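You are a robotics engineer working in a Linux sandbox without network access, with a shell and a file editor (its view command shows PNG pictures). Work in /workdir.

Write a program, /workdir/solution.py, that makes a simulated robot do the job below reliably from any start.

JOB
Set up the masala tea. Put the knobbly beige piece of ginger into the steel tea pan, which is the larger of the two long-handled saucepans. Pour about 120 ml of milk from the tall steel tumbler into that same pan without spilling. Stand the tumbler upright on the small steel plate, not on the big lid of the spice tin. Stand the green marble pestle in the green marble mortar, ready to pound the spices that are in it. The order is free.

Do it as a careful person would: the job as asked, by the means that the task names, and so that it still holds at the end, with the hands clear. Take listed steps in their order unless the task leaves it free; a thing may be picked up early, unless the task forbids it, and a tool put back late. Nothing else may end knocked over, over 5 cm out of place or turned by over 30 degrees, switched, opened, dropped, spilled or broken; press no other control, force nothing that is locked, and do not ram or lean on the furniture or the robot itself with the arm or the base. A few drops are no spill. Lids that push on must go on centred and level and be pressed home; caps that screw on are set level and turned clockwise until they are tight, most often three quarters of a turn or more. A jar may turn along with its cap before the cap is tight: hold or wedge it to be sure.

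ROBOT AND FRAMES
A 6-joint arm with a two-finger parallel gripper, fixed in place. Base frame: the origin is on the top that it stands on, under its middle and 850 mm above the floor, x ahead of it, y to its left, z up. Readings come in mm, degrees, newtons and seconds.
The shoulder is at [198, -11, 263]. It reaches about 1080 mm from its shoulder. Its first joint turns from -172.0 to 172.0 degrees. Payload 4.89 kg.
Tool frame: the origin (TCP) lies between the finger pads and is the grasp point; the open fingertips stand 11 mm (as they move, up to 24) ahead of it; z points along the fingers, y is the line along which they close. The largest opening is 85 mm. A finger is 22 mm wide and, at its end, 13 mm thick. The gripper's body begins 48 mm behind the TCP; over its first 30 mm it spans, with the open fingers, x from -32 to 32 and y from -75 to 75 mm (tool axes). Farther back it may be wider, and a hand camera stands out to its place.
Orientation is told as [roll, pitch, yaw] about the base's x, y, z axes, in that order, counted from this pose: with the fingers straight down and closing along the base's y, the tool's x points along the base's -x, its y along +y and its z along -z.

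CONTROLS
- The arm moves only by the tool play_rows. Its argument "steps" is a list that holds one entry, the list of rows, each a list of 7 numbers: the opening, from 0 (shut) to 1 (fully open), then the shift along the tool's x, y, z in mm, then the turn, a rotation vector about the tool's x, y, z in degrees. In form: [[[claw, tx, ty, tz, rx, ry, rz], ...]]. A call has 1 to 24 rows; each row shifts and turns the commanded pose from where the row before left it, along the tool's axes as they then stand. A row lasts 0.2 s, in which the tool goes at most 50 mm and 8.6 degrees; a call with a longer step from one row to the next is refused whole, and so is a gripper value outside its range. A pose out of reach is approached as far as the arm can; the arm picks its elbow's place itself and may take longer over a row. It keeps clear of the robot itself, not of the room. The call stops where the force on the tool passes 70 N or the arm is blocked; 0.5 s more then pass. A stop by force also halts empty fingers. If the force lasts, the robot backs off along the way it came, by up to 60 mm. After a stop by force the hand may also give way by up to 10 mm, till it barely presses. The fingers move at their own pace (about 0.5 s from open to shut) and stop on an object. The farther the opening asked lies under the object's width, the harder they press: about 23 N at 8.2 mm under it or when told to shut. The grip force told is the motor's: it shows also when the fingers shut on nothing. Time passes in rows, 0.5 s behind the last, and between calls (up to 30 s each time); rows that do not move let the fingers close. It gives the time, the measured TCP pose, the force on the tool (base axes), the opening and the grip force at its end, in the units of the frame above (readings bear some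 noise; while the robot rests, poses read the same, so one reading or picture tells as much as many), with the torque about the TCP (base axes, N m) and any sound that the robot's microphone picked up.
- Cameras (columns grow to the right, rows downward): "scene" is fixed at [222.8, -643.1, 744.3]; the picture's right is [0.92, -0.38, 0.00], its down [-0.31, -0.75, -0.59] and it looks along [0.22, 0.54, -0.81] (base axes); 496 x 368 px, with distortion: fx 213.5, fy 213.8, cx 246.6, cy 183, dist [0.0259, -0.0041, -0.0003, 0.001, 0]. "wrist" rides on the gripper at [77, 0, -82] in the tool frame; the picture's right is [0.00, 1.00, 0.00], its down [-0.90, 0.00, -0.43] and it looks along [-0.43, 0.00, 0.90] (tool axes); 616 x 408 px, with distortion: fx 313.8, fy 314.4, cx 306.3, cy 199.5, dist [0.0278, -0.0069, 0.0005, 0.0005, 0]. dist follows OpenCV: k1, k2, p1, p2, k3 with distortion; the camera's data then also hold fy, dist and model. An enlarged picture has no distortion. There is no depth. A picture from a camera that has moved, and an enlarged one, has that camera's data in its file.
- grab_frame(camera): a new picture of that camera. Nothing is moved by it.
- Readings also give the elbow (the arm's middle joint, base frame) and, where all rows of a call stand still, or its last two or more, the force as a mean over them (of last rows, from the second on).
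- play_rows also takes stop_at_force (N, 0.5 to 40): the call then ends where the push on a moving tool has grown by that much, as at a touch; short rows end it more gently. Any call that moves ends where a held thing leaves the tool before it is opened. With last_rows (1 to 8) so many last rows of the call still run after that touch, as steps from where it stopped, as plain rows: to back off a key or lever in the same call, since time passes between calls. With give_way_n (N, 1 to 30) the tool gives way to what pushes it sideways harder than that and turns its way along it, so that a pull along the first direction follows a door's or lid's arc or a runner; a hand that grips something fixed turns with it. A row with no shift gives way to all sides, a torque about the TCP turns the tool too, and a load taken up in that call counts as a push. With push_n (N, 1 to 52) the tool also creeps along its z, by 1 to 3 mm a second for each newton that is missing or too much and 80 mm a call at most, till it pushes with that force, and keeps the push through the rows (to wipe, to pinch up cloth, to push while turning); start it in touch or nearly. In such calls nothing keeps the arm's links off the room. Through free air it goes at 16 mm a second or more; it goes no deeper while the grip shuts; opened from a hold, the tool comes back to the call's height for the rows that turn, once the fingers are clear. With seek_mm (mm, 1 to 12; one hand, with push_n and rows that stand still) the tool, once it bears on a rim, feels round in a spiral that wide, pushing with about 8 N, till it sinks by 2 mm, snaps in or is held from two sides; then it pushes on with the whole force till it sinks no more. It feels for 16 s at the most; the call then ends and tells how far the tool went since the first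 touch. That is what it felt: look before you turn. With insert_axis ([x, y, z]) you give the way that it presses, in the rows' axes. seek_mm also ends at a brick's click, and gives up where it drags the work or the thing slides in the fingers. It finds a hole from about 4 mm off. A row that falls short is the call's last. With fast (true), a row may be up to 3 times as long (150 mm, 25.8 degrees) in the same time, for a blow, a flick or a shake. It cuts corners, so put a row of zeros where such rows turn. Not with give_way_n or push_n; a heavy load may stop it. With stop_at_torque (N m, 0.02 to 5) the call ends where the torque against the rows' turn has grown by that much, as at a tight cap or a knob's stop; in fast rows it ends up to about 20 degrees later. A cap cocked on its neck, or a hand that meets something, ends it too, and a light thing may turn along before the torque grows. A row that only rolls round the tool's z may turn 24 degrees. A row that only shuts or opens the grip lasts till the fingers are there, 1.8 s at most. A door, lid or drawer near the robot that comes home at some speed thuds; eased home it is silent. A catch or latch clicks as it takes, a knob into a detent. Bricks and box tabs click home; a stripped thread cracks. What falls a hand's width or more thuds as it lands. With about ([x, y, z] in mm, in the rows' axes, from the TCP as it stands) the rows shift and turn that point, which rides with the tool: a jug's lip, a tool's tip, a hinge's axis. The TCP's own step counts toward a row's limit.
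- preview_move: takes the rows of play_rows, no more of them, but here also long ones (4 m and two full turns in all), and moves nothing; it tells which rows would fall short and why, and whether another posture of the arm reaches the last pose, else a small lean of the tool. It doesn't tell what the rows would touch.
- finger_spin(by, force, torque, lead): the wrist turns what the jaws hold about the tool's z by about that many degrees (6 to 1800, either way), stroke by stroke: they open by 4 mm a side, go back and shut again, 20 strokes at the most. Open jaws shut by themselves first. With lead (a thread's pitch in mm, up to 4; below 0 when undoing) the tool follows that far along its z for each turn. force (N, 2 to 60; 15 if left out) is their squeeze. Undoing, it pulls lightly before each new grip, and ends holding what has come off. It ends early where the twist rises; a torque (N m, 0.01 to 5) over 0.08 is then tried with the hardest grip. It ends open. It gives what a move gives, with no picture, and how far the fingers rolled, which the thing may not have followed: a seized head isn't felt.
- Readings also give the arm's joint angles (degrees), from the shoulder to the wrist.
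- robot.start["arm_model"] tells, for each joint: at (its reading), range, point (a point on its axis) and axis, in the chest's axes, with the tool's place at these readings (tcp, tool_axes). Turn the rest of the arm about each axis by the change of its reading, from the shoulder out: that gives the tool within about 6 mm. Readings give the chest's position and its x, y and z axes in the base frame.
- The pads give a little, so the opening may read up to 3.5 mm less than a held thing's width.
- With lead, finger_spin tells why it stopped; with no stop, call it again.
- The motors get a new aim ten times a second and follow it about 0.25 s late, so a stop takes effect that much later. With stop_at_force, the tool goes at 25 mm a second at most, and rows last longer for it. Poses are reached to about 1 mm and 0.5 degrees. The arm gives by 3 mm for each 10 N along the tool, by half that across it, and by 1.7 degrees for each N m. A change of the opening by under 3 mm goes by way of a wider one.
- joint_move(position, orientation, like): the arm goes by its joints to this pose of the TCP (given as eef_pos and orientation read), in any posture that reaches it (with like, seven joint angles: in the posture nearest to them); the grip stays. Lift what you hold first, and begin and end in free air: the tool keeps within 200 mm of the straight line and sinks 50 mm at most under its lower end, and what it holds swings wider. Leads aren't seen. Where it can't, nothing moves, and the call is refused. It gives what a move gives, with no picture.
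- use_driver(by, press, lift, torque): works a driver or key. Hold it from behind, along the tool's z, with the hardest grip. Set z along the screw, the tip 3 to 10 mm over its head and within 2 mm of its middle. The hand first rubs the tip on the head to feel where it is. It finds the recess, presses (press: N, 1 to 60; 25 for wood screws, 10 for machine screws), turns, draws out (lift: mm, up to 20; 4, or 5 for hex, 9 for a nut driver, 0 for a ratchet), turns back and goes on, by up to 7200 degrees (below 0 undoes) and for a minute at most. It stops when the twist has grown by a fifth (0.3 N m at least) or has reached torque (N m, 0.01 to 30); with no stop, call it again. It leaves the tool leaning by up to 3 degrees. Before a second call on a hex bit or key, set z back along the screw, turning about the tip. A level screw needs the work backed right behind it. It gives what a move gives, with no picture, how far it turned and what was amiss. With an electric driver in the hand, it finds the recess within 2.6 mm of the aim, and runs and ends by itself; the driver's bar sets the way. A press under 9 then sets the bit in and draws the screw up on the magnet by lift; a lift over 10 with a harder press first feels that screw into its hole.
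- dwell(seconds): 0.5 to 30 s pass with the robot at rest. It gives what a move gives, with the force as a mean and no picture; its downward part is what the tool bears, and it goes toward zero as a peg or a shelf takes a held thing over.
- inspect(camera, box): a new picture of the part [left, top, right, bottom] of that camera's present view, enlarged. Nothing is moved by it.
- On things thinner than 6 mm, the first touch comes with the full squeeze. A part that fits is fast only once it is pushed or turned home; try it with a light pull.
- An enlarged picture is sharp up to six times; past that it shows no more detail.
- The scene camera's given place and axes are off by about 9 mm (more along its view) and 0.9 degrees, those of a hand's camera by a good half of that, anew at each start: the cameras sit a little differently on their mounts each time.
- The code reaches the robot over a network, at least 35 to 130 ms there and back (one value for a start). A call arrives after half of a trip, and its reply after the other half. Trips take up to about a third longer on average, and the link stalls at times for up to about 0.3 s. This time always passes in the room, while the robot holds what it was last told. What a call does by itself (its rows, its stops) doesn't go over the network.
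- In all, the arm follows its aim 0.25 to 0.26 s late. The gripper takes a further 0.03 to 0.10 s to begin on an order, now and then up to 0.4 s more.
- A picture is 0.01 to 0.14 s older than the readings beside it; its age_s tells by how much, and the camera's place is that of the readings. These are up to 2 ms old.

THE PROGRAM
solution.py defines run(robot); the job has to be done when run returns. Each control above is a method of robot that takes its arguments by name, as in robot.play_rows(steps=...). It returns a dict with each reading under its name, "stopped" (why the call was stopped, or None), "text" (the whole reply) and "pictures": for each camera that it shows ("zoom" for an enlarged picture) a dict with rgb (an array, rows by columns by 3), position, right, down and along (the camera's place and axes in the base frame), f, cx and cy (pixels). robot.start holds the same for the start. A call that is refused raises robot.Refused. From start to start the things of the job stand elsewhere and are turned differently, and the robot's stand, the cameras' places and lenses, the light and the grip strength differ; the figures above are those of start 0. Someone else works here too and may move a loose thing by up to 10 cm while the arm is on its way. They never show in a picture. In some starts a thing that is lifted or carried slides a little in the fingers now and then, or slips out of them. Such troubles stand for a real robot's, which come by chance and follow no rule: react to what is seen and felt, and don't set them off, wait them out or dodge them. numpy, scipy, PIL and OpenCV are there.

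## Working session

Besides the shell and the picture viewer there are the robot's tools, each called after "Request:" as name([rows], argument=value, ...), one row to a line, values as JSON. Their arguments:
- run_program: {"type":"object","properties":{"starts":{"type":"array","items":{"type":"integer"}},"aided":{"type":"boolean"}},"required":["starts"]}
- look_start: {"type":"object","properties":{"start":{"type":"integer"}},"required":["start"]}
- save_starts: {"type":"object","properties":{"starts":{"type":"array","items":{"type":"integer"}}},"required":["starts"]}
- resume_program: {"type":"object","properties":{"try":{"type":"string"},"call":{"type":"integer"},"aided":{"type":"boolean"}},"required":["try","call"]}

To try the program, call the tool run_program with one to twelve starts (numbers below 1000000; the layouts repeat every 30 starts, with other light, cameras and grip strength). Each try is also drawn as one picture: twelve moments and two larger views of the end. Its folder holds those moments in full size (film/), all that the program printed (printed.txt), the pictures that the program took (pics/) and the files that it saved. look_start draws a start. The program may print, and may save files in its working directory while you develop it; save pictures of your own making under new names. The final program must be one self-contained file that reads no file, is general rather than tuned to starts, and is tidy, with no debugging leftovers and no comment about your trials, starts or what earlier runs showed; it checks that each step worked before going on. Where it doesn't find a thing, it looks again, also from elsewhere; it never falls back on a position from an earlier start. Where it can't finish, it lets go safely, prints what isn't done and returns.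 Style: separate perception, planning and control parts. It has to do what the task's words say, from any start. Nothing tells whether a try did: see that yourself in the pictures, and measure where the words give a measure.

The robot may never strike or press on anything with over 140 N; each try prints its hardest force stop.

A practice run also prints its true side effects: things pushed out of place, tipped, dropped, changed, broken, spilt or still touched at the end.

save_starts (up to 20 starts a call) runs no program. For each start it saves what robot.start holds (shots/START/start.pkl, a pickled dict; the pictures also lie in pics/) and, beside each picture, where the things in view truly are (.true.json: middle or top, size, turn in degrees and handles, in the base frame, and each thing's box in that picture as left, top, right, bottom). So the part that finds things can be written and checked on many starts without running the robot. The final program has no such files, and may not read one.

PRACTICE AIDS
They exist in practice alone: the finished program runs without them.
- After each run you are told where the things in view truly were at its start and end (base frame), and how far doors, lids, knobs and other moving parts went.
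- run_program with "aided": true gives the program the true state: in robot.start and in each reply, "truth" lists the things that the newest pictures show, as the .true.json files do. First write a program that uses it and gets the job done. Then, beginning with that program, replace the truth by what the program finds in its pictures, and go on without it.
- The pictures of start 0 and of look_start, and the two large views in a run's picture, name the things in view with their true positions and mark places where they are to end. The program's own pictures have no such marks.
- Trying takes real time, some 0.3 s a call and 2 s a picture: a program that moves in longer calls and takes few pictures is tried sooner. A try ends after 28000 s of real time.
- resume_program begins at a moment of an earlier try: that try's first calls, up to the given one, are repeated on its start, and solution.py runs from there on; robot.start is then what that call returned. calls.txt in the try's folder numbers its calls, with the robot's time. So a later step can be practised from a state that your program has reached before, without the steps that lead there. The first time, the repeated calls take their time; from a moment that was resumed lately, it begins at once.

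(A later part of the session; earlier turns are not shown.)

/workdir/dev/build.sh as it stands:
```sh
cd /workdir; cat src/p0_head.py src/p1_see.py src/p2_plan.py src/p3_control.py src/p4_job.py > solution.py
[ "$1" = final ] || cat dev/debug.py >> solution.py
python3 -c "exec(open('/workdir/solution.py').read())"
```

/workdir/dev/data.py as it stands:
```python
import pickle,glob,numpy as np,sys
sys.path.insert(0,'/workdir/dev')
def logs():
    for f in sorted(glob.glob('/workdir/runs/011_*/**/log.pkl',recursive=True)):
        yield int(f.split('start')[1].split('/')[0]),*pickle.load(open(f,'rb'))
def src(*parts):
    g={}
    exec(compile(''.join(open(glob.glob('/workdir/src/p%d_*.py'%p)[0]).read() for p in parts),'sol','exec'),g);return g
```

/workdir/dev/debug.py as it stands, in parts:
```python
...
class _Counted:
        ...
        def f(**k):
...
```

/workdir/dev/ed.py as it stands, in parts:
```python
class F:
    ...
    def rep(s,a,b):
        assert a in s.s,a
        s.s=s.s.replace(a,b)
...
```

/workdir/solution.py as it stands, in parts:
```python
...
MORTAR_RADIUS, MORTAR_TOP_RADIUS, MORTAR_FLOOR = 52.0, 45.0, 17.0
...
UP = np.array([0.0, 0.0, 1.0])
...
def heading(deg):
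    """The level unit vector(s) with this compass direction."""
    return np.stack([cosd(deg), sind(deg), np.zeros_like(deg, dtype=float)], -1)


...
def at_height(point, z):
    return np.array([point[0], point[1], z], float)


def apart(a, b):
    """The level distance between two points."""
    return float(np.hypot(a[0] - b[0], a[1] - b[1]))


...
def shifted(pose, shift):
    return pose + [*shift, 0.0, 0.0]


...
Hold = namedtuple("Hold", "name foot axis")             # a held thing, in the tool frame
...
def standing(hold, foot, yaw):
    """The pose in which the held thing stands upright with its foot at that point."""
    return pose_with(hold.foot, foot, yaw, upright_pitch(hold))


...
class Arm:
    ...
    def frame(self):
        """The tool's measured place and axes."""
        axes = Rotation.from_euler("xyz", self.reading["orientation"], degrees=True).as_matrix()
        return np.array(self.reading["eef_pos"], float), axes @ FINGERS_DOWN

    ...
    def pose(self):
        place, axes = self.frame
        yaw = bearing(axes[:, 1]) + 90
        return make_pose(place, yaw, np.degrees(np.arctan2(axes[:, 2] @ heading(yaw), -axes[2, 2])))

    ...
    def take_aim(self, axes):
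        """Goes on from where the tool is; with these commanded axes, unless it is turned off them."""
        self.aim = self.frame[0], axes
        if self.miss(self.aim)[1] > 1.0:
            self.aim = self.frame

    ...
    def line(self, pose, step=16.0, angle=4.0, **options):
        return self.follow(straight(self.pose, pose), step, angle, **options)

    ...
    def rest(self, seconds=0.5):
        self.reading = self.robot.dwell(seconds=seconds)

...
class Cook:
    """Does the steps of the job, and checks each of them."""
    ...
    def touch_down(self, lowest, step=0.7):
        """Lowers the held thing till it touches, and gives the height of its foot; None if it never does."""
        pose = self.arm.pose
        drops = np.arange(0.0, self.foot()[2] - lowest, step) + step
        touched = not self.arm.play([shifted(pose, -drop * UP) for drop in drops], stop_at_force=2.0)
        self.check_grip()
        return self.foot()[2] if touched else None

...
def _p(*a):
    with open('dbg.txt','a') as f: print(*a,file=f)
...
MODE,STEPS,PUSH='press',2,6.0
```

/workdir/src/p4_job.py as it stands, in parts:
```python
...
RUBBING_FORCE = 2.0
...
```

```bash
cd /workdir && cat > dev/x_rub2.py <<'EOF'

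def _run(robot):
    c=Cook(robot);a=c.arm;a.opening=0.
    mortar=np.array([345.3,-424.6,54.]);foot=np.array([342.4,-411.9,21.14]);P,A=a.frame
    yaw=a.pose[3];c.hold=Hold('pestle',A.T@(foot-P),A.T@UP)
    middle=at_height(mortar,MORTAR_FLOOR)
    def rub(target):
        foot=c.foot()
        points=np.linspace(foot,at_height(target,foot[2]),int(apart(foot,target)/STEP)+2)[1:]
        for k in range(0,len(points),CH):
            a.take_aim(a.aim[1]);z=c.foot()[2]
            aims,rows=a.rows([standing(c.hold,at_height(p,z),yaw) for p in points[k:k+CH]])
            a.reading=robot.play_rows(steps=[rows],push_n=PUSH,insert_axis=(a.frame[1].T@-UP).tolist(),**OPT)
            _p('   ',c.foot()-middle,np.array(a.reading['wrist_force']),a.reading['stopped'] and a.reading['text'][:200])
            if a.reading['stopped']: break
        a.rest();a.take_aim(a.aim[1])
        _p('rub',c.foot()-middle,np.array(a.reading['mean force']))
    first=True
    for ahead in (0,6,-6):
        m=middle+ahead*heading(yaw);side=END*heading(yaw+90)
        if not first:
            a.line(shifted(a.pose,8*UP),4.)
            a.line(standing(c.hold,m+side+14*UP,yaw),3.,stop_at_force=3.)
            c.touch_down(MORTAR_FLOOR-5)
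        first=False
        for end in (-side,side,-side,0*side): rub(m+end)
    a.take_aim(a.aim[1]);a.line(shifted(a.pose,10*UP))
EOF
sh dev/build.sh; echo "STEP,CH,PUSH,END,OPT=1.0,6,1.5,14,dict(stop_at_force=3.0)" >> solution.py; cat dev/x_rub2.py >> solution.py
```

```text
(no output)
```

Request:
resume_program(try="018_start141", call=213)

```text
start 141: the program ran to its end; ended at 654 s after 52 calls; force stops 0; side effects: pestle is still touched; picture: runs/021_start141/film.png
truly, at the start (base frame, mm): ginger piece middle [604.0, -386.0, 7.0], turned -98.0 degrees; steel tea pan middle [737.0, -425.0, 176.0], turned 135.0 degrees; tall steel tumbler middle [270.0, -289.0, 53.0], turned 37.0 degrees; small steel plate middle [351.0, -148.0, 7.0], turned -171.0 degrees; marble pestle middle [527.0, -478.0, 15.0], turned -89.0 degrees; marble mortar middle [345.0, -424.0, 27.0], turned -167.0 degrees
truly, at the end (base frame, mm): steel tea pan middle [737.0, -425.0, 176.0], turned 135.0 degrees; tall steel tumbler middle [349.0, -148.0, 57.0], turned 36.0 degrees; small steel plate middle [352.0, -148.0, 7.0], turned -171.0 degrees; marble pestle middle [339.0, -425.0, 78.0], turned -114.0 degrees; marble mortar middle [345.0, -424.0, 27.0], turned -167.0 degrees; clove middle [332.0, -448.0, 23.0], turned 10.0 degrees; clove middle [329.0, -439.0, 21.0], turned -68.0 degrees; left burner knob middle [657.0, -593.0, 56.0], turned to 0.0 degrees (shut 0.0, open 165.0); cloves cup middle [569.0, -50.0, 23.0], turned -45.0 degrees; left pan support middle [795.0, -479.0, 103.0], turned -47.0 degrees
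truly, parts that move: left burner knob turns from 0 (shut) to 165 (open) degrees: 0 at the start, 0 to 0 on the way, 0 at the end; right burner knob turns from 0 (shut) to 165 (open) degrees: 0 at the start, 0 to 0 on the way, 0 at the end
calls 52 pics 0 cpu 0 t 653.7
```

```bash
cd /workdir && cat runs/021_start141/dbg.txt
```

```text
    [-1.9  7.   4.1] [ 0.3 -0.1  0.1] None
[1] miss [5.9 0.1] [ 354.9 -418.   104.1    0.1  -48.9]
    [-1.2  0.6  4.2] [ 0.3 -0.9 -0.7] None
[2] miss [7.  0.6] [ 355.2 -425.   104.2   -0.   -48.6]
    [ 0.  -4.3  4. ] [0.7 0.8 0.3] None
[3] miss [5.  0.6] [ 356.4 -429.9  104.    -0.   -48.6]
    [ 0.4 -9.7  5. ] [0.3 1.2 0.8] None
[4] miss [6.1 1. ] [ 356.8 -435.9  105.     0.3  -48.6]
    [ -0.3 -14.2   5.7] [0.1 1.8 1.6] None
[6] miss [3.6 0.8] [ 356.6 -439.4  105.8    0.3  -48.9]
rub [ -0.2 -14.4   5.8] [-0.7  1.6  1.4]
    [ -0.4 -10.1   5.3] [-0.4  0.5 -1.4] None
[7] miss [5.2 1.7] [ 357.  -434.2  105.2   -0.1  -49.3]
    [-0.7 -2.3  4.9] [ 0.1  0.3 -0.7] None
[8] miss [6.9 0.9] [ 356.  -427.4  104.9   -0.   -48.8]
    [1.  3.9 4.6] [-0.8  0.1 -0.6] None
[9] miss [5.3 1.7] [ 356.9 -422.2  104.7   -0.1  -48.3]
    [0.7 9.5 4.4] [-1.   0.  -0.9] None
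[10] miss [6.2 0.5] [ 357.1 -416.   104.4   -0.   -48.6]
    [-1.4 13.4  3.2] [ 0.6 -0.7 -0.5] None
[12] miss [5.  1.7] [ 356.4 -411.3  103.     0.5  -49.6]
rub [-1.4 13.3  3.2] [-0.6 -0.6 -0.9]
    [-1.6  7.7  2.4] [-0.4 -0.1 -0.4] None
[13] miss [6.  0.8] [ 355.2 -417.1  102.4    0.   -48.9]
    [-0.7  2.2  2.6] [ 0.7  1.  -1.7] None
[14] miss [6.2 1.6] [ 355.5 -423.3  102.6   -0.5  -48.5]
    [-0.2 -4.8  2. ] [0.  0.9 0.3] None
[15] miss [7.2 0.5] [ 356.2 -430.4  102.    -0.1  -48.6]
    [-0.2 -7.7  1.5] [ 0.3  0.5 -0.5] t: 600.0
eef_pos: [356.7, -432.9, 101.4]
orientation: [-0.1, -49.0, -179.5]
wrist_force: [0.3, 0.5, -0.5]
ft_torque: [0.06, 0.02, -0.01]
width: 29.4
gripper_force: 30.3
joint angles: [-54.0, 39.3, 0.0
rub [-0.1 -7.7  1.3] [-0.5  0.5 -1.3]
    [-0.5 -3.1  0.9] [-1.3  0.  -0.9] None
[18] miss [5.5 1.8] [ 356.9 -427.4  100.8    0.9  -49.3]
    [-0.5  0.8  0.9] [ 0.  -0.8  1.1] None
[20] miss [2.5 1.2] [ 356.6 -424.9  100.8    0.   -49.1]
rub [-0.5  0.8  0.9] [ 0.2 -0.8  0. ]
[24] touch_down 19.20 [ 349.6 -410.6]
    [5.  9.1 2.2] [-0.4  1.1 -0.1] None
[25] miss [5.  0.1] [ 361.5 -416.3  102.2    0.   -48.7]
    [4.5 2.1 2.4] [ 0.   0.2 -0.7] None
[26] miss [6.9 0.1] [ 361.  -423.2  102.4    0.1  -48.7]
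    [ 4.8 -3.9  3.1] [ 0.1 -0.1 -0.7] None
[27] miss [5.7 0.4] [ 361.9 -428.8  103.     0.   -49.1]
    [ 5.3 -9.7  2.1] [-1.   1.4 -0.5] None
[28] miss [6.3 0.5] [ 362.5 -435.   102.     0.   -49.2]
    [  4.4 -12.3   1.6] [ 0.  1. -1.] t: 621.8
eef_pos: [362.2, -437.6, 101.4]
orientation: [-0.1, -49.6, -180.0]
wrist_force: [0.0, 1.0, -1.0]
ft_torque: [0.06, 0.02, -0.01]
width: 29.4
gripper_force: 30.1
joint angles: [-53.8, 40.4, 0.0
rub [  4.5 -12.3   1.6] [-0.7  0.8 -0.1]
    [ 2.9 -6.2  0.8] [-1.  -0.3 -0.3] None
[31] miss [6.3 1.2] [ 361.1 -431.5  100.5    0.   -49.9]
    [ 4.6 -5.5  0.9] [-0.6  0.3  1. ] t: 625.6
eef_pos: [361.5, -430.7, 100.8]
orientation: [0.0, -49.0, 180.0]
wrist_force: [-0.6, 0.3, 1.0]
ft_torque: [0.0, -0.04, -0.04]
width: 29.4
gripper_force: 30.4
joint angles: [-53.6, 39.6, 0.0, 
rub [ 4.5 -5.6  1. ] [0.3 0.3 0.5]
    [ 5.5 -7.   0.8] [ 0.2  0.6 -0.2] t: 627.7
eef_pos: [361.3, -432.2, 100.9]
orientation: [0.0, -48.2, -180.0]
wrist_force: [0.2, 0.6, -0.2]
ft_torque: [-0.02, -0.04, -0.02]
width: 29.4
gripper_force: 30.6
joint angles: [-53.8, 39.4, 0.
rub [ 5.4 -6.9  0.8] [-0.1 -0.3  0. ]
    [ 6.1 -4.8  0.9] [0.2 1.7 0.9] t: 629.9
eef_pos: [362.5, -430.6, 100.9]
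orientation: [-0.6, -48.6, -179.6]
wrist_force: [0.2, 1.7, 0.9]
ft_torque: [0.04, -0.03, -0.02]
width: 29.4
gripper_force: 30.4
joint angles: [-53.6, 39.6, 0.0
rub [ 6.1 -4.8  0.9] [0.7 0.7 0.2]
[41] touch_down 19.30 [ 339.1 -411.8]
    [-6.   7.4  0.9] [ 0.   0.5 -0.2] None
[42] miss [5.1 0.2] [ 351.2 -418.   100.8    0.   -49.2]
    [-6.   5.5  0.9] [-0.6  0.3 -0.8] t: 643.5
eef_pos: [350.7, -420.4, 100.9]
orientation: [-0.8, -48.8, -179.3]
wrist_force: [-0.6, 0.3, -0.8]
ft_torque: [0.0, 0.02, 0.0]
width: 29.4
gripper_force: 30.5
joint angles: [-53.9, 38.2, 0.0, 
rub [-6.1  5.6  1. ] [-0.1 -0.2 -0.4]
    [-5.9  8.5  0.8] [0.2 0.3 0. ] t: 645.6
eef_pos: [350.3, -417.9, 100.8]
orientation: [-1.3, -48.5, -179.0]
wrist_force: [0.2, 0.3, 0.0]
ft_torque: [0.03, 0.01, -0.04]
width: 29.4
gripper_force: 30.1
joint angles: [-53.9, 37.9, 0.0,
rub [-6.1  8.5  0.8] [0.2 0.6 0.3]
    [-5.6  6.9  0.7] [-0.9  0.6  0.2] t: 647.7
eef_pos: [351.1, -418.3, 100.7]
orientation: [0.0, -48.8, -180.0]
wrist_force: [-0.9, 0.6, 0.2]
ft_torque: [-0.03, 0.04, -0.01]
width: 29.4
gripper_force: 30.5
joint angles: [-53.7, 38.0, 0.0
rub [-5.6  6.9  0.7] [0.1 0.1 0.2]
    [-5.6  0.6  0.7] [-0.7  0.9  0.9] None
[49] miss [5.4 1.6] [ 351.6 -423.7  100.6   -0.   -49.2]
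    [-6.6 -1.1  0.7] [0.9 0.8 0.8] t: 651.5
eef_pos: [350.2, -426.0, 100.7]
orientation: [0.3, -48.9, 179.8]
wrist_force: [0.9, 0.8, 0.8]
ft_torque: [-0.03, -0.01, 0.02]
width: 29.4
gripper_force: 30.2
joint angles: [-54.2, 38.5, 0.0, 
rub [-6.6 -1.1  0.6] [ 0.1 -0.2  0.4]
```

```bash
cd /workdir && sed -i "s/a.reading\['stopped'\] and a.reading\['text'\]\[:200\]/a.reading['stopped']/" dev/x_rub2.py && sh dev/build.sh; echo "STEP,CH,PUSH,END,OPT=2.0,24,2.0,14,dict()" >> solution.py; cat dev/x_rub2.py >> solution.py
```

```text
(no output)
```

Request:
resume_program(try="018_start141", call=213)

```text
start 141: the program ran to its end; ended at 640 s after 33 calls; force stops 0; side effects: pestle is still touched; picture: runs/022_start141/film.png
truly, at the start (base frame, mm): ginger piece middle [604.0, -386.0, 7.0], turned -98.0 degrees; steel tea pan middle [737.0, -425.0, 176.0], turned 135.0 degrees; tall steel tumbler middle [270.0, -289.0, 53.0], turned 37.0 degrees; small steel plate middle [351.0, -148.0, 7.0], turned -171.0 degrees; marble pestle middle [527.0, -478.0, 15.0], turned -89.0 degrees; marble mortar middle [345.0, -424.0, 27.0], turned -167.0 degrees
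truly, at the end (base frame, mm): steel tea pan middle [737.0, -425.0, 176.0], turned 135.0 degrees; tall steel tumbler middle [349.0, -148.0, 57.0], turned 36.0 degrees; small steel plate middle [352.0, -148.0, 7.0], turned -171.0 degrees; marble pestle middle [338.0, -426.0, 78.0], turned 7.0 degrees; marble mortar middle [345.0, -425.0, 27.0], turned -166.0 degrees; clove middle [335.0, -440.0, 20.0], turned -100.0 degrees; left burner knob middle [657.0, -593.0, 56.0], turned to 0.0 degrees (shut 0.0, open 165.0); cloves cup middle [569.0, -50.0, 23.0], turned -45.0 degrees; left pan support middle [795.0, -479.0, 103.0], turned -47.0 degrees
truly, parts that move: left burner knob turns from 0 (shut) to 165 (open) degrees: 0 at the start, 0 to 0 on the way, 0 at the end
calls 33 pics 0 cpu 0 t 640.0
```

```bash
cd /workdir && grep -v miss runs/022_start141/dbg.txt
```

```text
    [  0.3 -12.8   4.9] [-1.3  2.4  1.7] None
rub [  0.6 -13.1   5. ] [-0.4  2.2  2. ]
    [ 1.5 11.5  3.6] [ 0.4 -3.2  3.6] None
rub [ 1.3 11.9  3.6] [ 1.1 -2.7  3.6]
    [ -0.4 -11.5   1.4] [0.2 2.8 3.3] None
rub [ -0.6 -11.6   1.4] [0.2 2.9 2.9]
    [ 0.1 -1.3  0.8] [-0.3 -1.   2.2] None
rub [ 0.1 -1.2  0.8] [ 0.1 -1.4  2.7]
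[12] touch_down 22.23 [ 353.  -408.3]
    [  4.7 -12.7   5. ] [-1.9  3.6  0.8] None
rub [  4.7 -12.7   5. ] [-1.3  3.4  1.6]
    [ 8.2 12.9  3.8] [ 0.4  0.  -0.1] None
rub [ 8.1 13.   3.7] [0.1 0.  0.4]
    [  5.5 -12.9   4.5] [-0.6  3.1  2.8] None
rub [  5.7 -12.7   4.2] [-0.6  2.8  2.7]
    [ 5.2 -1.4  4.2] [ 0.6 -0.3  0.1] None
rub [ 5.1 -1.3  4.1] [ 0.1  0.2 -0.6]
[24] touch_down 22.20 [ 335.5 -411.4]
    [ -7.3 -11.2   3.6] [0.4 2.8 0.9] None
rub [ -7.1 -11.5   3.8] [0.2 2.2 0.8]
    [-4.8 13.9  3.3] [ 0.3 -1.7  0.5] None
rub [-4.8 14.   3.3] [-0.4 -1.4  1.1]
    [ -8.  -11.7   2.9] [-0.2  5.4  6. ] None
rub [ -7.8 -11.8   2.9] [0.4 5.2 5.7]
    [-6.2 -1.2  1.8] [-0.3  0.6  0.7] None
rub [-6.3 -1.4  1.8] [-0.1  0.4  0.2]
```

```bash
cd /workdir && for d in runs/018_*; do echo $d; grep -E "rub|touch_down|bed_pestle|pestle_stands|find_pestle_in" $d/dbg.txt | sed 's/\[[0-9]*\] //' | tr '\n' ';'; echo; done; ls runs/018_start141; cat runs/018_start141/calls.txt | sed -n 205,240p | cut -c1-200
```

```text
runs/018_start120
touch_down 11.55 [ 354.3 -354.6];touch_down 56.34 [ 405.1 -532. ];touch_down 20.70 [ 389.  -487.3];rub 21.20;rub 21.00;rub 18.26;rub 18.93;touch_down 20.86 [ 390.  -479.4];rub 18.06;rub 18.08;rub 18.06;rub 17.33;bed_pestle True;find_pestle_in_mortar [ 404.8 -479.8   68.5] az0 el90 0.06 pic67;pestle_stands True;
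runs/018_start121
touch_down 3.49 [ 417.  -157.7];touch_down 54.57 [ 464.8 -488.2];touch_down 21.50 [ 461.4 -438.9];rub 21.14;rub 19.24;rub 17.76;rub 17.06;bed_pestle True;find_pestle_in_mortar [ 474.3 -443.2   68.5] az0 el90 0.05 pic48;pestle_stands True;
runs/018_start122
touch_down None [ 206.2 -288.3];touch_down 0.18 [ 208.4 -297. ];touch_down 0.17 [ 210.  -298.3];touch_down 0.13 [ 209.7 -298.6];touch_down 0.03 [ 210.4 -302. ];touch_down 0.51 [ 209.2 -301.4];touch_down 55.72 [ 455.  -341.3];touch_down 21.68 [ 452.8 -386.5];rub 20.38;rub 19.98;rub 17.99;rub 17.42;bed_pestle True;find_pestle_in_mortar [ 436.1 -382.6   68.5] az0 el90 0.06 pic99;pestle_stands True;
runs/018_start123
touch_down 3.82 [293.3 -89.5];touch_down 54.22 [ 496.3 -536. ];touch_down 21.42 [ 481.2 -490.8];rub 21.72;rub 19.92;rub 17.69;rub 17.09;bed_pestle True;find_pestle_in_mortar [ 494.5 -492.8   68.5] az0 el90 0.05 pic53;pestle_stands True;
runs/018_start141
touch_down 4.32 [ 349.2 -148.3];touch_down 55.52 [ 299.7 -426.5];touch_down 21.14 [ 342.4 -411.9];rub 21.76;rub 20.16;rub 19.48;rub 17.64;touch_down 20.96 [ 352.8 -411.5];rub 20.24;rub 19.76;rub 18.06;rub 17.34;bed_pestle True;find_pestle_in_mortar [ 352.  -426.6   68.5] az0 el90 0.06 pic34;pestle_stands True;
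runs/018_start148
touch_down 3.17 [ 347.6 -170.5];touch_down 56.08 [ 355.2 -540.1];touch_down 22.00 [ 399.5 -531. ];rub 22.50;rub 22.20;rub 22.20;rub 21.90;touch_down 20.10 [ 404.7 -531.4];rub 19.12;rub 18.02;rub 17.73;rub 17.20;bed_pestle True;find_pestle_in_mortar [ 405.4 -545.7   68.5] az0 el90 0.05 pic35;pestle_stands True;
calls.txt
dbg.txt
film.png
log.pkl
printed.txt
solution.py
205 560.4 s play_rows
206 561.6 s play_rows
207 562.7 s dwell
208 563.8 s play_rows
209 564.9 s dwell
210 566.4 s play_rows
211 569.7 s play_rows
212 573.3 s play_rows
213 574.4 s dwell
214 577.7 s play_rows
215 578.8 s dwell
216 582.1 s play_rows
217 583.1 s dwell
218 586.5 s play_rows
219 587.5 s dwell
220 589.5 s play_rows
221 590.5 s dwell
222 591.6 s dwell
223 592.9 s play_rows
224 595.1 s play_rows
225 598.4 s play_rows
226 599.4 s dwell
227 602.8 s play_rows
228 603.9 s dwell
229 607.2 s play_rows
230 608.2 s dwell
231 611.6 s play_rows
232 612.6 s dwell
233 613.7 s dwell
234 615.6 s play_rows
235 616.7 s dwell
236 618.6 s play_rows
237 621.6 s play_rows
238 622.5 s play_rows
239 622.8 s preview_move
240 626.1 s play_rows
```

```bash
cd /workdir && for d in runs/01[3-7]_*; do echo $d; grep -E "rub|touch_down|bed_pestle|pestle_stands|clear_floor" $d/dbg.txt | sed 's/\[[0-9]*\] //; s/\[.*\]//; s/touch_down/td/' | tr '\n' ';' | cut -c1-700; echo; done; cat dev/x_pestle.py | head -60
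```

```text
runs/013_start61
td 3.90 ;td 22.42 ;td 22.12 ;td 22.22 ;td 22.12 ;td 21.87 ;td 26.52 ;td 25.53 ;td 24.60 ;td 22.06 ;td 21.96 ;td 25.42 ;td 25.18 ;td 24.04 ;td 21.74 ;td 21.94 ;td 26.00 ;td 25.60 ;td 23.70 ;td 22.60 ;td 21.76 ;bed_pestle True;

runs/013_start62
td 28.71 ;td 24.78 ;td 22.72 ;td 22.19 ;td 22.63 ;td 23.20 ;td 22.16 ;td 21.71 ;td 21.02 ;td 20.94 ;td 24.08 ;td 22.34 ;td 20.54 ;td 20.61 ;td 20.59 ;td 26.22 ;td 24.56 ;td 23.98 ;td 22.64 ;td 21.65 ;bed_pestle True;

runs/013_start63
td 3.44 ;bed_pestle False;bed_pestle False;td 18.01 ;td 17.81 ;td 17.81 ;td 17.47 ;td 17.21 ;bed_pestle True;

runs/013_start64
td 4.74 ;td 21.21 ;td 20.91 ;td 20.71 ;td 21.10 ;td 20.66 ;td 26.02 ;td 24.17 ;td 23.48 ;td 21.75 ;td 20.86 ;td 24.55 ;td 23.86 ;td 23.37 ;td 21.74 ;td 21.90 ;td 24.07 ;td 23.47 ;td 22.32 ;td 21.67 ;td 20.62 ;bed_pestle True;

runs/013_start65
td 25.18 ;td 24.23 ;td 23.18 ;td 22.03 ;td 21.33 ;td 26.58 ;td 25.53 ;td 24.73 ;td 23.38 ;td 22.43 ;td 25.73 ;td 25.43 ;td 24.08 ;td 22.63 ;td 22.23 ;td 24.28 ;td 23.98 ;td 22.38 ;td 21.33 ;td 21.43 ;bed_pestle True;

runs/013_start66
td 4.84 ;td 26.52 ;td 24.09 ;td 23.55 ;td 23.50 ;td 22.96 ;td 26.47 ;td 26.27 ;td 25.61 ;td 24.81 ;td 24.33 ;td 23.01 ;td 22.85 ;td 22.55 ;td 22.81 ;td 22.84 ;td 28.55 ;td 27.01 ;td 25.91 ;td 24.61 ;td 23.94 ;bed_pestle True;

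runs/013_start67
td 4.62 ;td 20.38 ;td 19.80 ;td 19.79 ;td 19.98 ;td 19.14 ;td 20.24 ;td 19.24 ;td 16.94 ;td 16.14 ;td 15.94 ;bed_pestle True;

runs/013_start68
td 3.80 ;

runs/013_start69

runs/013_start70
td 4.02 ;td 16.09 ;td 15.59 ;td 14.39 ;td 13.59 ;td 13.09 ;bed_pestle True;

runs/013_start71
td 4.29 ;td 27.63 ;td 26.72 ;td 26.12 ;td 25.38 ;td 25.48 ;td 27.73 ;td 26.48 ;td 26.68 ;td 25.73 ;td 24.88 ;td 23.13 ;td 23.53 ;td 23.53 ;td 23.53 ;td 23.63 ;bed_pestle False;td 26.17 ;td 25.22 ;td 25.07 ;td 25.17 ;td 25.12 ;td 29.07 ;td 27.32 ;td 26.72 ;td 25.82 ;td 25.22 ;td 29.22 ;td 27.92 ;td 27.42 ;td 26.22 ;td 26.32 ;td 29.37 ;td 28.57 ;td 27.67 ;td 27.17 ;td 25.27 ;bed_pestle True;

runs/013_start72
td 3.32 ;td 22.89 ;td 22.89 ;td 22.93 ;td 22.82 ;td 22.62 ;td 22.00 ;td 21.80 ;td 20.94 ;td 21.54 ;td 21.54 ;td 22.52 ;td 22.00 ;td 21.03 ;td 20.04 ;td 20.72 ;td 23.20 ;td 22.67 ;td 22.23 ;td 21.14 ;td 21.60 ;bed_pestle True;

runs/014_start69

runs/015_start19

runs/016_start92
td 1.56 ;td 4.27 ;td 55.06 ;td 21.00 ;td 21.40 ;td 21.30 ;td 21.20 ;td 20.50 ;td 21.00 ;td 21.20 ;td 20.20 ;td 20.80 ;td 20.50 ;td 21.00 ;td 20.60 ;td 21.10 ;td 21.00 ;td 20.10 ;td 22.30 ;td 22.20 ;td 21.90 ;td 21.90 ;td 22.20 ;bed_pestle True;pestle_stands False;pestle_stands False;td 54.96 ;td 17.32 ;td 16.97 ;td 16.97 ;td 16.97 ;td 16.97 ;bed_pestle True;pestle_stands True;

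runs/016_start93
td 4.68 ;

runs/016_start94
td 3.83 ;td 55.28 ;td 21.30 ;td 20.80 ;td 21.40 ;td 20.50 ;td 20.80 ;td 21.35 ;td 21.03 ;td 21.02 ;td 20.76 ;td 19.86 ;td 22.36 ;td 21.75 ;td 21.65 ;td 20.58 ;td 19.36 ;td 21.06 ;td 20.36 ;td 19.36 ;td 18.68 ;td 19.05 ;bed_pestle True;pestle_stands False;pestle_stands False;td 54.10 ;td 20.70 ;td 18.70 ;td 18.50 ;td 18.20 ;td 18.52 ;bed_pestle True;pestle_stands False;pestle_stands False;td 54.27 ;td 21.75 ;td 20.34 ;td 19.74 ;td 17.63 ;td 17.54 ;bed_pestle True;pestle_stands False;pestle_stands False;td 54.04 ;td 16.80 ;td 17.12 ;td 17.11 ;td 17.10 ;td 17.01 ;bed_pestle True;pestle_stands True;

runs/016_start95

runs/017_start92
td 55.69 ;td 22.00 ;   T rub True  w 29.5;   T rub True  w 29.5;   T rub True  w 29.5;   T rub True  w 29.5;pestle_stands True;

runs/017_start93
td 54.96 ;td 27.64 ;   T rub True  w 30.1;   T rub True  w 30.1;   T rub True  w 30.1;   T rub True  w 30.1;td 20.77 ;   T rub True  w 30.1;   T rub True  w 30.1;   T rub True  w 30.1;   T rub True  w 30.1;pestle_stands False;pestle_stands False;td 52.73 ;td 22.29 ;   T rub True  w 29.7;   T rub True  w 29.7;   T rub True  w 29.7;   T rub True  w 29.7;td 21.30 ;   T rub True  w 29.7;   T rub True  w 29.7;   T rub True  w 29.7;   T rub True  w 29.7;td 24.37 ;   T rub True  w 29.7;   T rub True  w 29.7;   T rub True  w 29.7;   T rub True  w 29.7;pestle_stands True;

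runs/017_start94
td 54.71 ;td 21.10 ;   T rub True  w 29.2;   T rub True  w 29.2;   T rub True  w 29.2;   T rub True  w 29.2;td 21.10 ;   T rub True  w 29.2;   T rub True  w 29.2;   T rub True  w 29.2;   T rub True  w 29.2;td 21.80 ;   T rub True  w 29.2;   T rub True  w 29.2;   T rub True  w 29.2;   T rub True  w 29.2;pestle_stands True;


def _truth(tag,spices=False):
    c=_S['cook'];r=c.robot.r.grab_frame(camera='scene');T=r.get('truth') or []
    T=T['things'] if isinstance(T,dict) else T
    m=c.kitchen.place('mortar')
    for x in T:
        if x['name']=='marble pestle':
            _p('   T',tag,np.array(x['centre'])-at_height(m,0),'tilt',x.get('tilt'),'yaw',x.get('yaw'),x.get('foot_top_z'),'foot',(c.foot()-at_height(m,0)).round(2) if c.hold else '', 'F',c.arm.reading['wrist_force'],'w',c.arm.width)
def _sweep(self,floor,yaw,ahead):
    side=heading(yaw+90);start=floor+ahead*heading(yaw)
    if not self.arm.line(standing(self.hold,start+14*side+11*UP,yaw),3.0,stop_at_force=3.0): return None
    h=self.touch_down(MORTAR_FLOOR-5);_truth('down')
    if h is None: return None
    for offs in (np.linspace(14,-14,15)[1:],np.linspace(-14,14,15)[1:],np.linspace(14,-14,15)[1:],np.linspace(-14,0,8)[1:]):
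        z=self.foot()[2];self.arm.take_aim(self.arm.aim[1])
        ok=self.arm.play([standing(self.hold,at_height(start+o*side,z),yaw) for o in offs],push_n=2.0,insert_axis=(self.arm.frame[1].T@-UP).tolist())
        if offs[0]==12 and ahead==0 and 'told' not in _S: _S['told']=1;_p(self.arm.reading['text'][:600])
        self.arm.rest();self.arm.take_aim(self.arm.aim[1]);_truth(f'rub {ok}')
    return self.foot()[2]
def _bed(self):
    mortar = self.kitchen.place("mortar");floor = at_height(mortar, MORTAR_FLOOR)
    path = self.go(rank(self.room(), bed_options(self.hold, mortar), hand_shape(GRIPS["pestle"].release)))
    yaw = path[0, 3];_p('yaw',yaw);_truth('hover')
    top = self.touch_down(mortar[2] - 18);_truth('top')
    self.hold = self.hold._replace(foot=self.hold.foot - (top - mortar[2]) * self.hold.axis)
    self.move(shifted(self.arm.pose, 12 * UP));self.move(standing(self.hold, mortar + 12 * UP, yaw))
    for ahead in (0,6,-6):
        h=_sweep(self,floor,yaw,ahead)
        if h<17.6 or ahead==-6: return True
        self.move(shifted(self.arm.pose, 8 * UP), 4.0)
Cook.bed_pestle=_bed
_lg=Cook.let_go
def _lg2(self,w):
    self.hold=None;self.arm.grip(44.0,gently=True);_truth('open');self.move(w,10.0);_truth('out')
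Cook.let_go=_lg2
def _run(robot):
    c=Cook(robot);c.kitchen_=0
    global SURVEY_SHIFTS
    SURVEY_SHIFTS=SURVEY_SHIFTS[:2]
    print(c.attempt(c.stand_pestle))grep: runs/014_start69/dbg.txt: No such file or directory
grep: runs/015_start19/dbg.txt: No such file or directory
```

```bash
cd /workdir && sh dev/build.sh; echo "STEP,CH,PUSH,END,OPT=1.2,24,1.5,14,dict(stop_at_force=4.0)" >> solution.py; cat dev/x_rub2.py >> solution.py
```

```text
(no output)
```

Request:
resume_program(try="018_start141", call=213)

```text
start 141: the program ran to its end; ended at 648 s after 33 calls; force stops 0; side effects: pestle is still touched; picture: runs/023_start141/film.png
truly, at the start (base frame, mm): ginger piece middle [604.0, -386.0, 7.0], turned -98.0 degrees; steel tea pan middle [737.0, -425.0, 176.0], turned 135.0 degrees; tall steel tumbler middle [270.0, -289.0, 53.0], turned 37.0 degrees; small steel plate middle [351.0, -148.0, 7.0], turned -171.0 degrees; marble pestle middle [527.0, -478.0, 15.0], turned -89.0 degrees; marble mortar middle [345.0, -424.0, 27.0], turned -167.0 degrees
truly, at the end (base frame, mm): steel tea pan middle [737.0, -425.0, 176.0], turned 135.0 degrees; tall steel tumbler middle [349.0, -148.0, 57.0], turned 36.0 degrees; small steel plate middle [352.0, -148.0, 7.0], turned -171.0 degrees; marble pestle middle [339.0, -424.0, 79.0], turned -98.0 degrees; marble mortar middle [345.0, -424.0, 27.0], turned -167.0 degrees; clove middle [333.0, -446.0, 22.0], turned -16.0 degrees; clove middle [333.0, -432.0, 19.0], turned -111.0 degrees; left burner knob middle [657.0, -593.0, 56.0], turned to 0.0 degrees (shut 0.0, open 165.0); cloves cup middle [569.0, -50.0, 23.0], turned -45.0 degrees; left pan support middle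 [795.0, -479.0, 103.0], turned -47.0 degrees
truly, parts that move: left burner knob turns from 0 (shut) to 165 (open) degrees: 0 at the start, 0 to 0 on the way, 0 at the end
calls 33 pics 0 cpu 0 t 647.7
```

```bash
cd /workdir && grep -v miss runs/023_start141/dbg.txt
```

```text
    [-0.3 -8.4  4.6] [-1.   0.8  1.5] stopped in row 20: the force on the tool changed by as much as was asked; the commanded pose now lies on the row's line, as far along as the tool got
rub [-0.3 -8.2  4.7] [-0.2  0.2  0.8]
    [0.2 9.2 4. ] [-0.1 -0.7  0.1] stopped in row 16: the force on the tool changed by as much as was asked; the commanded pose now lies on the row's line, as far along as the tool got
rub [0.3 8.9 4. ] [-0.3 -0.7  0.1]
    [ 0.3 -6.4  2.5] [0.4 1.  1.5] stopped in row 17: the force on the tool changed by as much as was asked; the commanded pose now lies on the row's line, as far along as the tool got
rub [ 0.3 -6.1  2.7] [-0.4  1.   0.6]
    [ 0.3 -0.2  0.8] [-0.7  0.  -1. ] None
rub [ 0.3 -0.1  0.7] [-0.1  0.1 -1.1]
[12] touch_down 22.17 [ 350.5 -409.6]
    [ 4.8 -9.2  3.9] [-1.3  0.1 -1.2] stopped in row 24: the force on the tool changed by as much as was asked; the commanded pose now lies on the row's line, as far along as the tool got
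rub [ 4.5 -9.3  3.7] [-0.3 -0.  -0.8]
    [ 5.6 14.2  3.6] [-0.6 -0.8  0.9] None
rub [ 5.5 14.3  3.5] [-0.5 -1.4  0.9]
    [ 6.3 -3.7  0.8] [0.1 0.7 0.7] stopped in row 17: the force on the tool changed by as much as was asked; the commanded pose now lies on the row's line, as far along as the tool got
rub [ 6.4 -3.6  0.8] [-0.1  0.1  0.3]
    [6.1 0.7 0.6] [-0.4 -1.6  0.3] None
rub [6.1 1.4 0.7] [-0.2 -0.8  0.2]
[24] touch_down 22.15 [ 338.9 -411.6]
    [-6.5 -9.1  4.3] [-0.3 -0.2  0.4] stopped in row 22: the force on the tool changed by as much as was asked; the commanded pose now lies on the row's line, as far along as the tool got
rub [-6.5 -8.8  4.3] [ 0.2 -0.2  0.5]
    [-6.6 12.9  2.6] [ 0.4 -1.7  2.3] None
rub [-6.5 12.9  2.6] [ 0.4 -1.7  2.2]
    [-6.3 -6.1  3.1] [0.  0.1 2. ] stopped in row 19: the force on the tool changed by as much as was asked; the commanded pose now lies on the row's line, as far along as the tool got
rub [-6.2 -5.8  3.1] [0.2 0.4 1.7]
    [-6.1  0.9  2.9] [-0.1 -0.1 -0.1] None
rub [-6.2  0.8  2.9] [ 0.2 -0.  -0.3]
```

```bash
cd /workdir/dev && cat ed.py && python3 - <<'EOF'
from ed import F
with F(4) as f:
    f.rep('''RUBBING_FORCE = 2.0
RUBBING_LINES = ((0, 0.0), (6, 0.0), (-6, 0.2), (3, 0.5), (-3, 1.0), (0, 20.0))     # offset, and the height allowed
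''','''RUBBING_FORCE, RUBBING_LIMIT = 1.5, 5.0  # light enough not to bruise the spices
RUBBING_LINES = ((0, 0.0), (6, 0.2), (-6, 0.4), (3, 0.6), (-3, 1.0), (0, 20.0))     # offset, and the height allowed
''')
    f.rep('''int(apart(foot, target) / 2) + 2)[1:]''','''int(apart(foot, target) / 1.2) + 2)[1:]''')
    f.rep('''push_n=RUBBING_FORCE,
                 insert_axis=''','''push_n=RUBBING_FORCE,
                 stop_at_force=RUBBING_LIMIT, insert_axis=''')
EOF
cd ..; sh dev/build.sh; export OMP_NUM_THREADS=1 OPENBLAS_NUM_THREADS=1; cat dev/t_plan.py | head -80; (time timeout 560 python3 dev/t_plan.py 0) 2>&1 | tail -40
```

```text
class F:
    def __init__(s,n): s.p='/workdir/src/'+{0:'p0_head',1:'p1_see',2:'p2_plan',3:'p3_control',4:'p4_job'}[n]+'.py' if isinstance(n,int) else n;s.s=open(s.p).read()
    def cut(s,a,b,new): i=s.s.index(a);s.s=s.s[:i]+new+s.s[s.s.index(b,i):]
    def rep(s,a,b):
        assert a in s.s,a
        s.s=s.s.replace(a,b)
    def __enter__(s): return s
    def __exit__(s,t,*a):
        if t is None: open(s.p,'w').write(s.s)
import sys,json,time;sys.path.insert(0,'/workdir/dev')
from data import *
globals().update(src(0,1,2))
np.set_printoptions(precision=0,suppress=True,linewidth=200)
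def kitchen(i):
    T={x['name']:x for x in json.load(open(f'/workdir/shots/{i}/pics/000_scene.true.json'))['things']}
    k=Kitchen();p=T['steel tea pan'];b=np.array(p['centre'])-78*heading(p['yaw']);d=0. if b[1]>0 else -45.
    k.counter=Counter(heading(d),heading(d+90),-150);k.burner=at_height(b,209);k.handle=heading(p['yaw'])
    k.things['pan']=Piece(k.burner,UP)
    for n,m in(('tumbler','tall steel tumbler'),('plate','small steel plate'),('mortar','marble mortar')): k.things[n]=Piece(at_height(T[m]['centre'],RIMS[n].height),UP)
    k.things['ginger']=Piece(at_height(T['ginger piece']['centre'],7),heading(T['ginger piece']['yaw']))
    k.things['pestle']=Piece(at_height(T['marble pestle']['centre'],15.4),heading(T['marble pestle']['yaw']))
    k.things['cup']=Piece(k.stove_point(-440,-30)+30.5*UP,UP);k.things['tin']=Piece(k.stove_point(-510,185)+57*UP,UP)
    return k
def hold_of(name,pose,foot,axis):
    A=pose_axes(pose);return Hold(name,A.T@(foot-pose[:3]),A.T@axis)
def choose(room,start,opts,shape,rr=None,rs=None):
    return next(ways_to(rr or room,start,rank(room,opts,shape),shape if rs is None else rs),None)
def sim(k,say=print):
    st=dict(pose=make_pose((161,-408,438),180,0));out=[]
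    def go(tag,opts,shape,without=(),held=(),rs=None):
        r=choose(Room(k,without+held),st['pose'],opts,shape,Room(k,held),rs)
        if r is None: out.append(f'{tag} FAIL');return None
        path,route=r;J=solve_arm(path)[0]
        out.append(f"{tag} z{path[-1,2]:.0f} y{wrap(path[-1,3]):.0f} p{path[-1,4]:.0f} g{Room(k,without+held).clearance(path,shape).min():.0f}/{Room(k,held).clearance(route,shape if rs is None else rs).min():.0f} e{J[:,2].min():.0f}"+(f' z{path[-1,2]:.0f}' if tag=='rel' else ''))
        st['pose']=path[0];return path
    def look(n,hold=None,w=85):
        r=choose(Room(k,(hold.name,) if hold else ()),st['pose'],view_options(Room(k,(n,)),k.place(n),250 if hold is None else 300,st['pose'][3],hold=hold),hand_shape(w,hold))
        if r is None: out.append('look %s FAIL'%n)
        else: st['pose']=r[0][0]
    def shove(n,gr,w):
        R=Room(k,(n,));th=k.things[n]
        if rank(R,gr(th,True),hand_shape(w),ROOM_TO_GRASP): return
        P=plan_shove(R,k.counter,n,th,hand_shape(w));r=next(ways_to(Room(k),st['pose'],P,hand_shape(w)),None)
        if r is None: out.append(n+' noshove');return
        p=r[0];way=at_height(p[-2]-p[4],0);k.things[n]=Piece(th.centre+way-(n=='ginger')*16*unit(way),th.axis);st['pose']=p[-1]
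        out.append(f"SHOVE {n} p{p[4,4]:.0f} d{np.linalg.norm(way):.0f} a{wrap(bearing(way)-bearing(th.axis)):.0f} g{R.clearance(p,hand_shape(w)).min():.0f}")
    look('pan');look('ginger');shove('ginger',ginger_grasps,46)
    p=go('gin',ginger_grasps(k.things['ginger']),hand_shape(46),('ginger',))
    if p is not None:
        h=hold_of('ginger',p[-1],k.place('ginger'),UP);st['pose']=p[0]
        go('rel',ginger_releases(k.place('pan'),h),hand_shape(36,h),(),('ginger',));del k.things['ginger']
    look('tumbler')
    p=go('tum',tumbler_grasps(k.things['tumbler']),hand_shape(85),('tumbler',))
    if p is not None:
        h=hold_of('tumbler',p[-1],at_height(k.place('tumbler'),0),UP);st['pose']=shifted(p[-1],40*UP);del k.things['tumbler']
        q=go('pour',pour_options(h,k.place('pan'),74),hand_shape(71,h))
        if q is not None: out[-1]+=' a%.0f'%((q[-1,:3]+pose_axes(q[-1])@lip_of(h)-k.place('pan'))@heading(q[1,3]))
        look('plate',h,71)
        q=go('plate',stand_options(h,at_height(k.place('plate'),2),45),hand_shape(85),rs=hand_shape(72,h))
        if q is not None: st['pose']=q[-1]
        k.things['tumbler']=Piece(at_height(k.place('plate'),106),UP)
    look('pestle');shove('pestle',pestle_grasps,39);pe=k.things['pestle']
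    p=go('pes',pestle_grasps(pe),hand_shape(39),('pestle',))
    if p is not None:
        out[-1]+=' s%.0f'%((p[-1,:3]-pe.centre)@pe.axis);h=hold_of('pestle',p[-1],pe.centre-50.5*pe.axis,pe.axis);del k.things['pestle'];look('mortar',h,30)
        go('mor',bed_options(h,k.place('mortar')),hand_shape(44),rs=hand_shape(30,h))
    return out
def jolt(k,rng):
    n=rng.choice(['ginger','tumbler','plate','mortar','pestle']);R={'ginger':15,'tumbler':42,'plate':60,'mortar':54,'pestle':52}[n]
    for _ in range(100):
        c=k.place(n)+rng.uniform(40,100)*heading(rng.uniform(0,360))
        if Room(k,(n,)).distance(at_height(c,8))>R+8 and k.counter.holds(c,R*.6):
            k.things[n]=Piece(c,turn([0,0,rng.uniform(-30,30)])@k.things[n].axis);return n
if __name__=='__main__':
  rng=np.random.default_rng(int(sys.argv[1]))
  for i in range(30):
    t=time.time();k=kitchen(i);n=jolt(k,rng) if int(sys.argv[1]) else '';o=' | '.join(sim(k))
    if 'FAIL' in o or 'noshove' in o or (not n and ('SHOVE' in o or i in(0,28) or len(sys.argv)>2)): print(i,n,o,round(time.time()-t))
0  gin z25 y-157 p0 g66/59 e38 | rel z187 y0 p25 g14/48 e37 z187 | tum z68 y42 p80 g8/39 e96 | pour z277 y-24 p6 g20/37 e29 a9 | plate z94 y72 p80 g38/33 e110 | pes z28 y156 p35 g59/49 e39 s25 | mor z156 y144 p-55 g23/20 e129 5
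1  SHOVE ginger p-30 d116 a-179 g54 | gin z25 y125 p0 g54/59 e48 | rel z187 y0 p25 g14/48 e37 z187 | tum z68 y42 p80 g34/40 e98 | pour z277 y-24 p6 g20/31 e29 a9 | plate z94 y60 p80 g36/33 e114 | pes z27 y-17 p42 g72/39 e123 s25 | mor z166 y78 p-48 g22/20 e116 5
3  gin z26 y7 p8 g19/37 e38 | rel z189 y-15 p25 g16/31 e41 z189 | tum z68 y78 p80 g93/48 e88 | pour z277 y-24 p6 g20/60 e29 a9 | plate z94 y90 p80 g38/34 e112 | SHOVE pestle p21 d65 a-0 g3 | pes z28 y91 p28 g34/43 e34 s25 | mor z145 y-114 p-62 g24/20 e36 7
5  SHOVE ginger p38 d116 a90 g27 | gin z25 y-126 p0 g57/55 e32 | rel z187 y0 p25 g14/48 e37 z187 | tum z68 y114 p80 g65/44 e80 | pour z277 y-24 p6 g20/26 e29 a9 | plate z94 y72 p80 g33/33 e99 | pes z27 y-26 p42 g47/39 e114 s25 | mor z166 y84 p-48 g22/20 e110 5
7  gin z25 y-100 p0 g71/59 e74 | rel z187 y0 p25 g14/48 e37 z187 | tum z68 y48 p80 g72/39 e92 | pour z277 y-24 p6 g20/60 e29 a9 | plate z94 y90 p80 g38/33 e107 | SHOVE pestle p21 d65 a-0 g3 | pes z28 y91 p28 g34/43 e34 s25 | mor z145 y-114 p-62 g24/20 e36 7
8  gin z25 y109 p0 g45/59 e71 | rel z187 y0 p25 g14/31 e37 z187 | tum z68 y42 p80 g79/40 e94 | pour z277 y-24 p6 g20/60 e29 a9 | plate z94 y72 p80 g38/33 e111 | SHOVE pestle p21 d65 a-0 g3 | pes z28 y91 p28 g34/43 e34 s25 | mor z145 y-114 p-62 g24/20 e36 7
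12  SHOVE ginger p-38 d116 a-107 g12 | gin z25 y-60 p0 g41/39 e27 | rel z187 y30 p25 g14/40 e45 z187 | tum z68 y102 p80 g87/42 e116 | pour z277 y24 p6 g20/56 e33 a9 | plate z94 y120 p80 g38/33 e116 | pes z27 y-158 p42 g46/49 e40 s25 | mor z166 y144 p-48 g22/20 e118 4
13  SHOVE ginger p-30 d116 a-90 g55 | gin z25 y-144 p0 g84/59 e49 | rel z187 y0 p25 g14/48 e37 z187 | tum z68 y48 p80 g34/39 e93 | pour z277 y-24 p6 g20/60 e29 a9 | plate z94 y90 p80 g38/33 e123 | pes z28 y28 p28 g12/34 e99 s25 | mor z145 y90 p-62 g24/20 e120 4
16  gin z25 y25 p0 g11/32 e114 | rel z187 y0 p25 g14/34 e37 z187 | tum z68 y114 p80 g70/44 e79 | pour z277 y-24 p6 g20/32 e29 a9 | plate z94 y66 p80 g38/33 e105 | SHOVE pestle p21 d65 a-0 g3 | pes z28 y91 p28 g34/43 e34 s25 | mor z145 y-114 p-62 g24/20 e36 7
24  SHOVE ginger p-38 d116 a106 g12 | gin z25 y-158 p0 g40/39 e34 | rel z187 y0 p25 g14/47 e37 z187 | tum z68 y138 p80 g48/48 e82 | pour z277 y-24 p6 g20/58 e29 a9 | plate z94 y72 p80 g38/33 e110 | pes z28 y135 p28 g75/49 e42 s25 | mor z145 y-120 p-62 g24/20 e48 5
25  SHOVE ginger p-38 d116 a16 g15 | gin z25 y128 p0 g21/47 e38 | rel z187 y0 p25 g14/46 e37 z187 | tum z68 y102 p80 g67/46 e78 | pour z277 y-24 p6 g20/42 e29 a9 | plate z94 y66 p80 g32/34 e109 | pes z27 y133 p42 g16/21 e46 s25 | mor z166 y0 p-48 g22/20 e46 5
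28  gin z25 y112 p0 g35/59 e70 | rel z187 y0 p25 g14/39 e37 z187 | tum z68 y54 p80 g44/37 e79 | pour z277 y-24 p6 g20/60 e29 a9 | plate z94 y72 p80 g38/33 e106 | pes z27 y-121 p42 g13/18 e94 s31 | mor z172 y0 p-48 g28/20 e53 16

real	2m42.975s
user	2m36.941s
sys	0m4.706s
```

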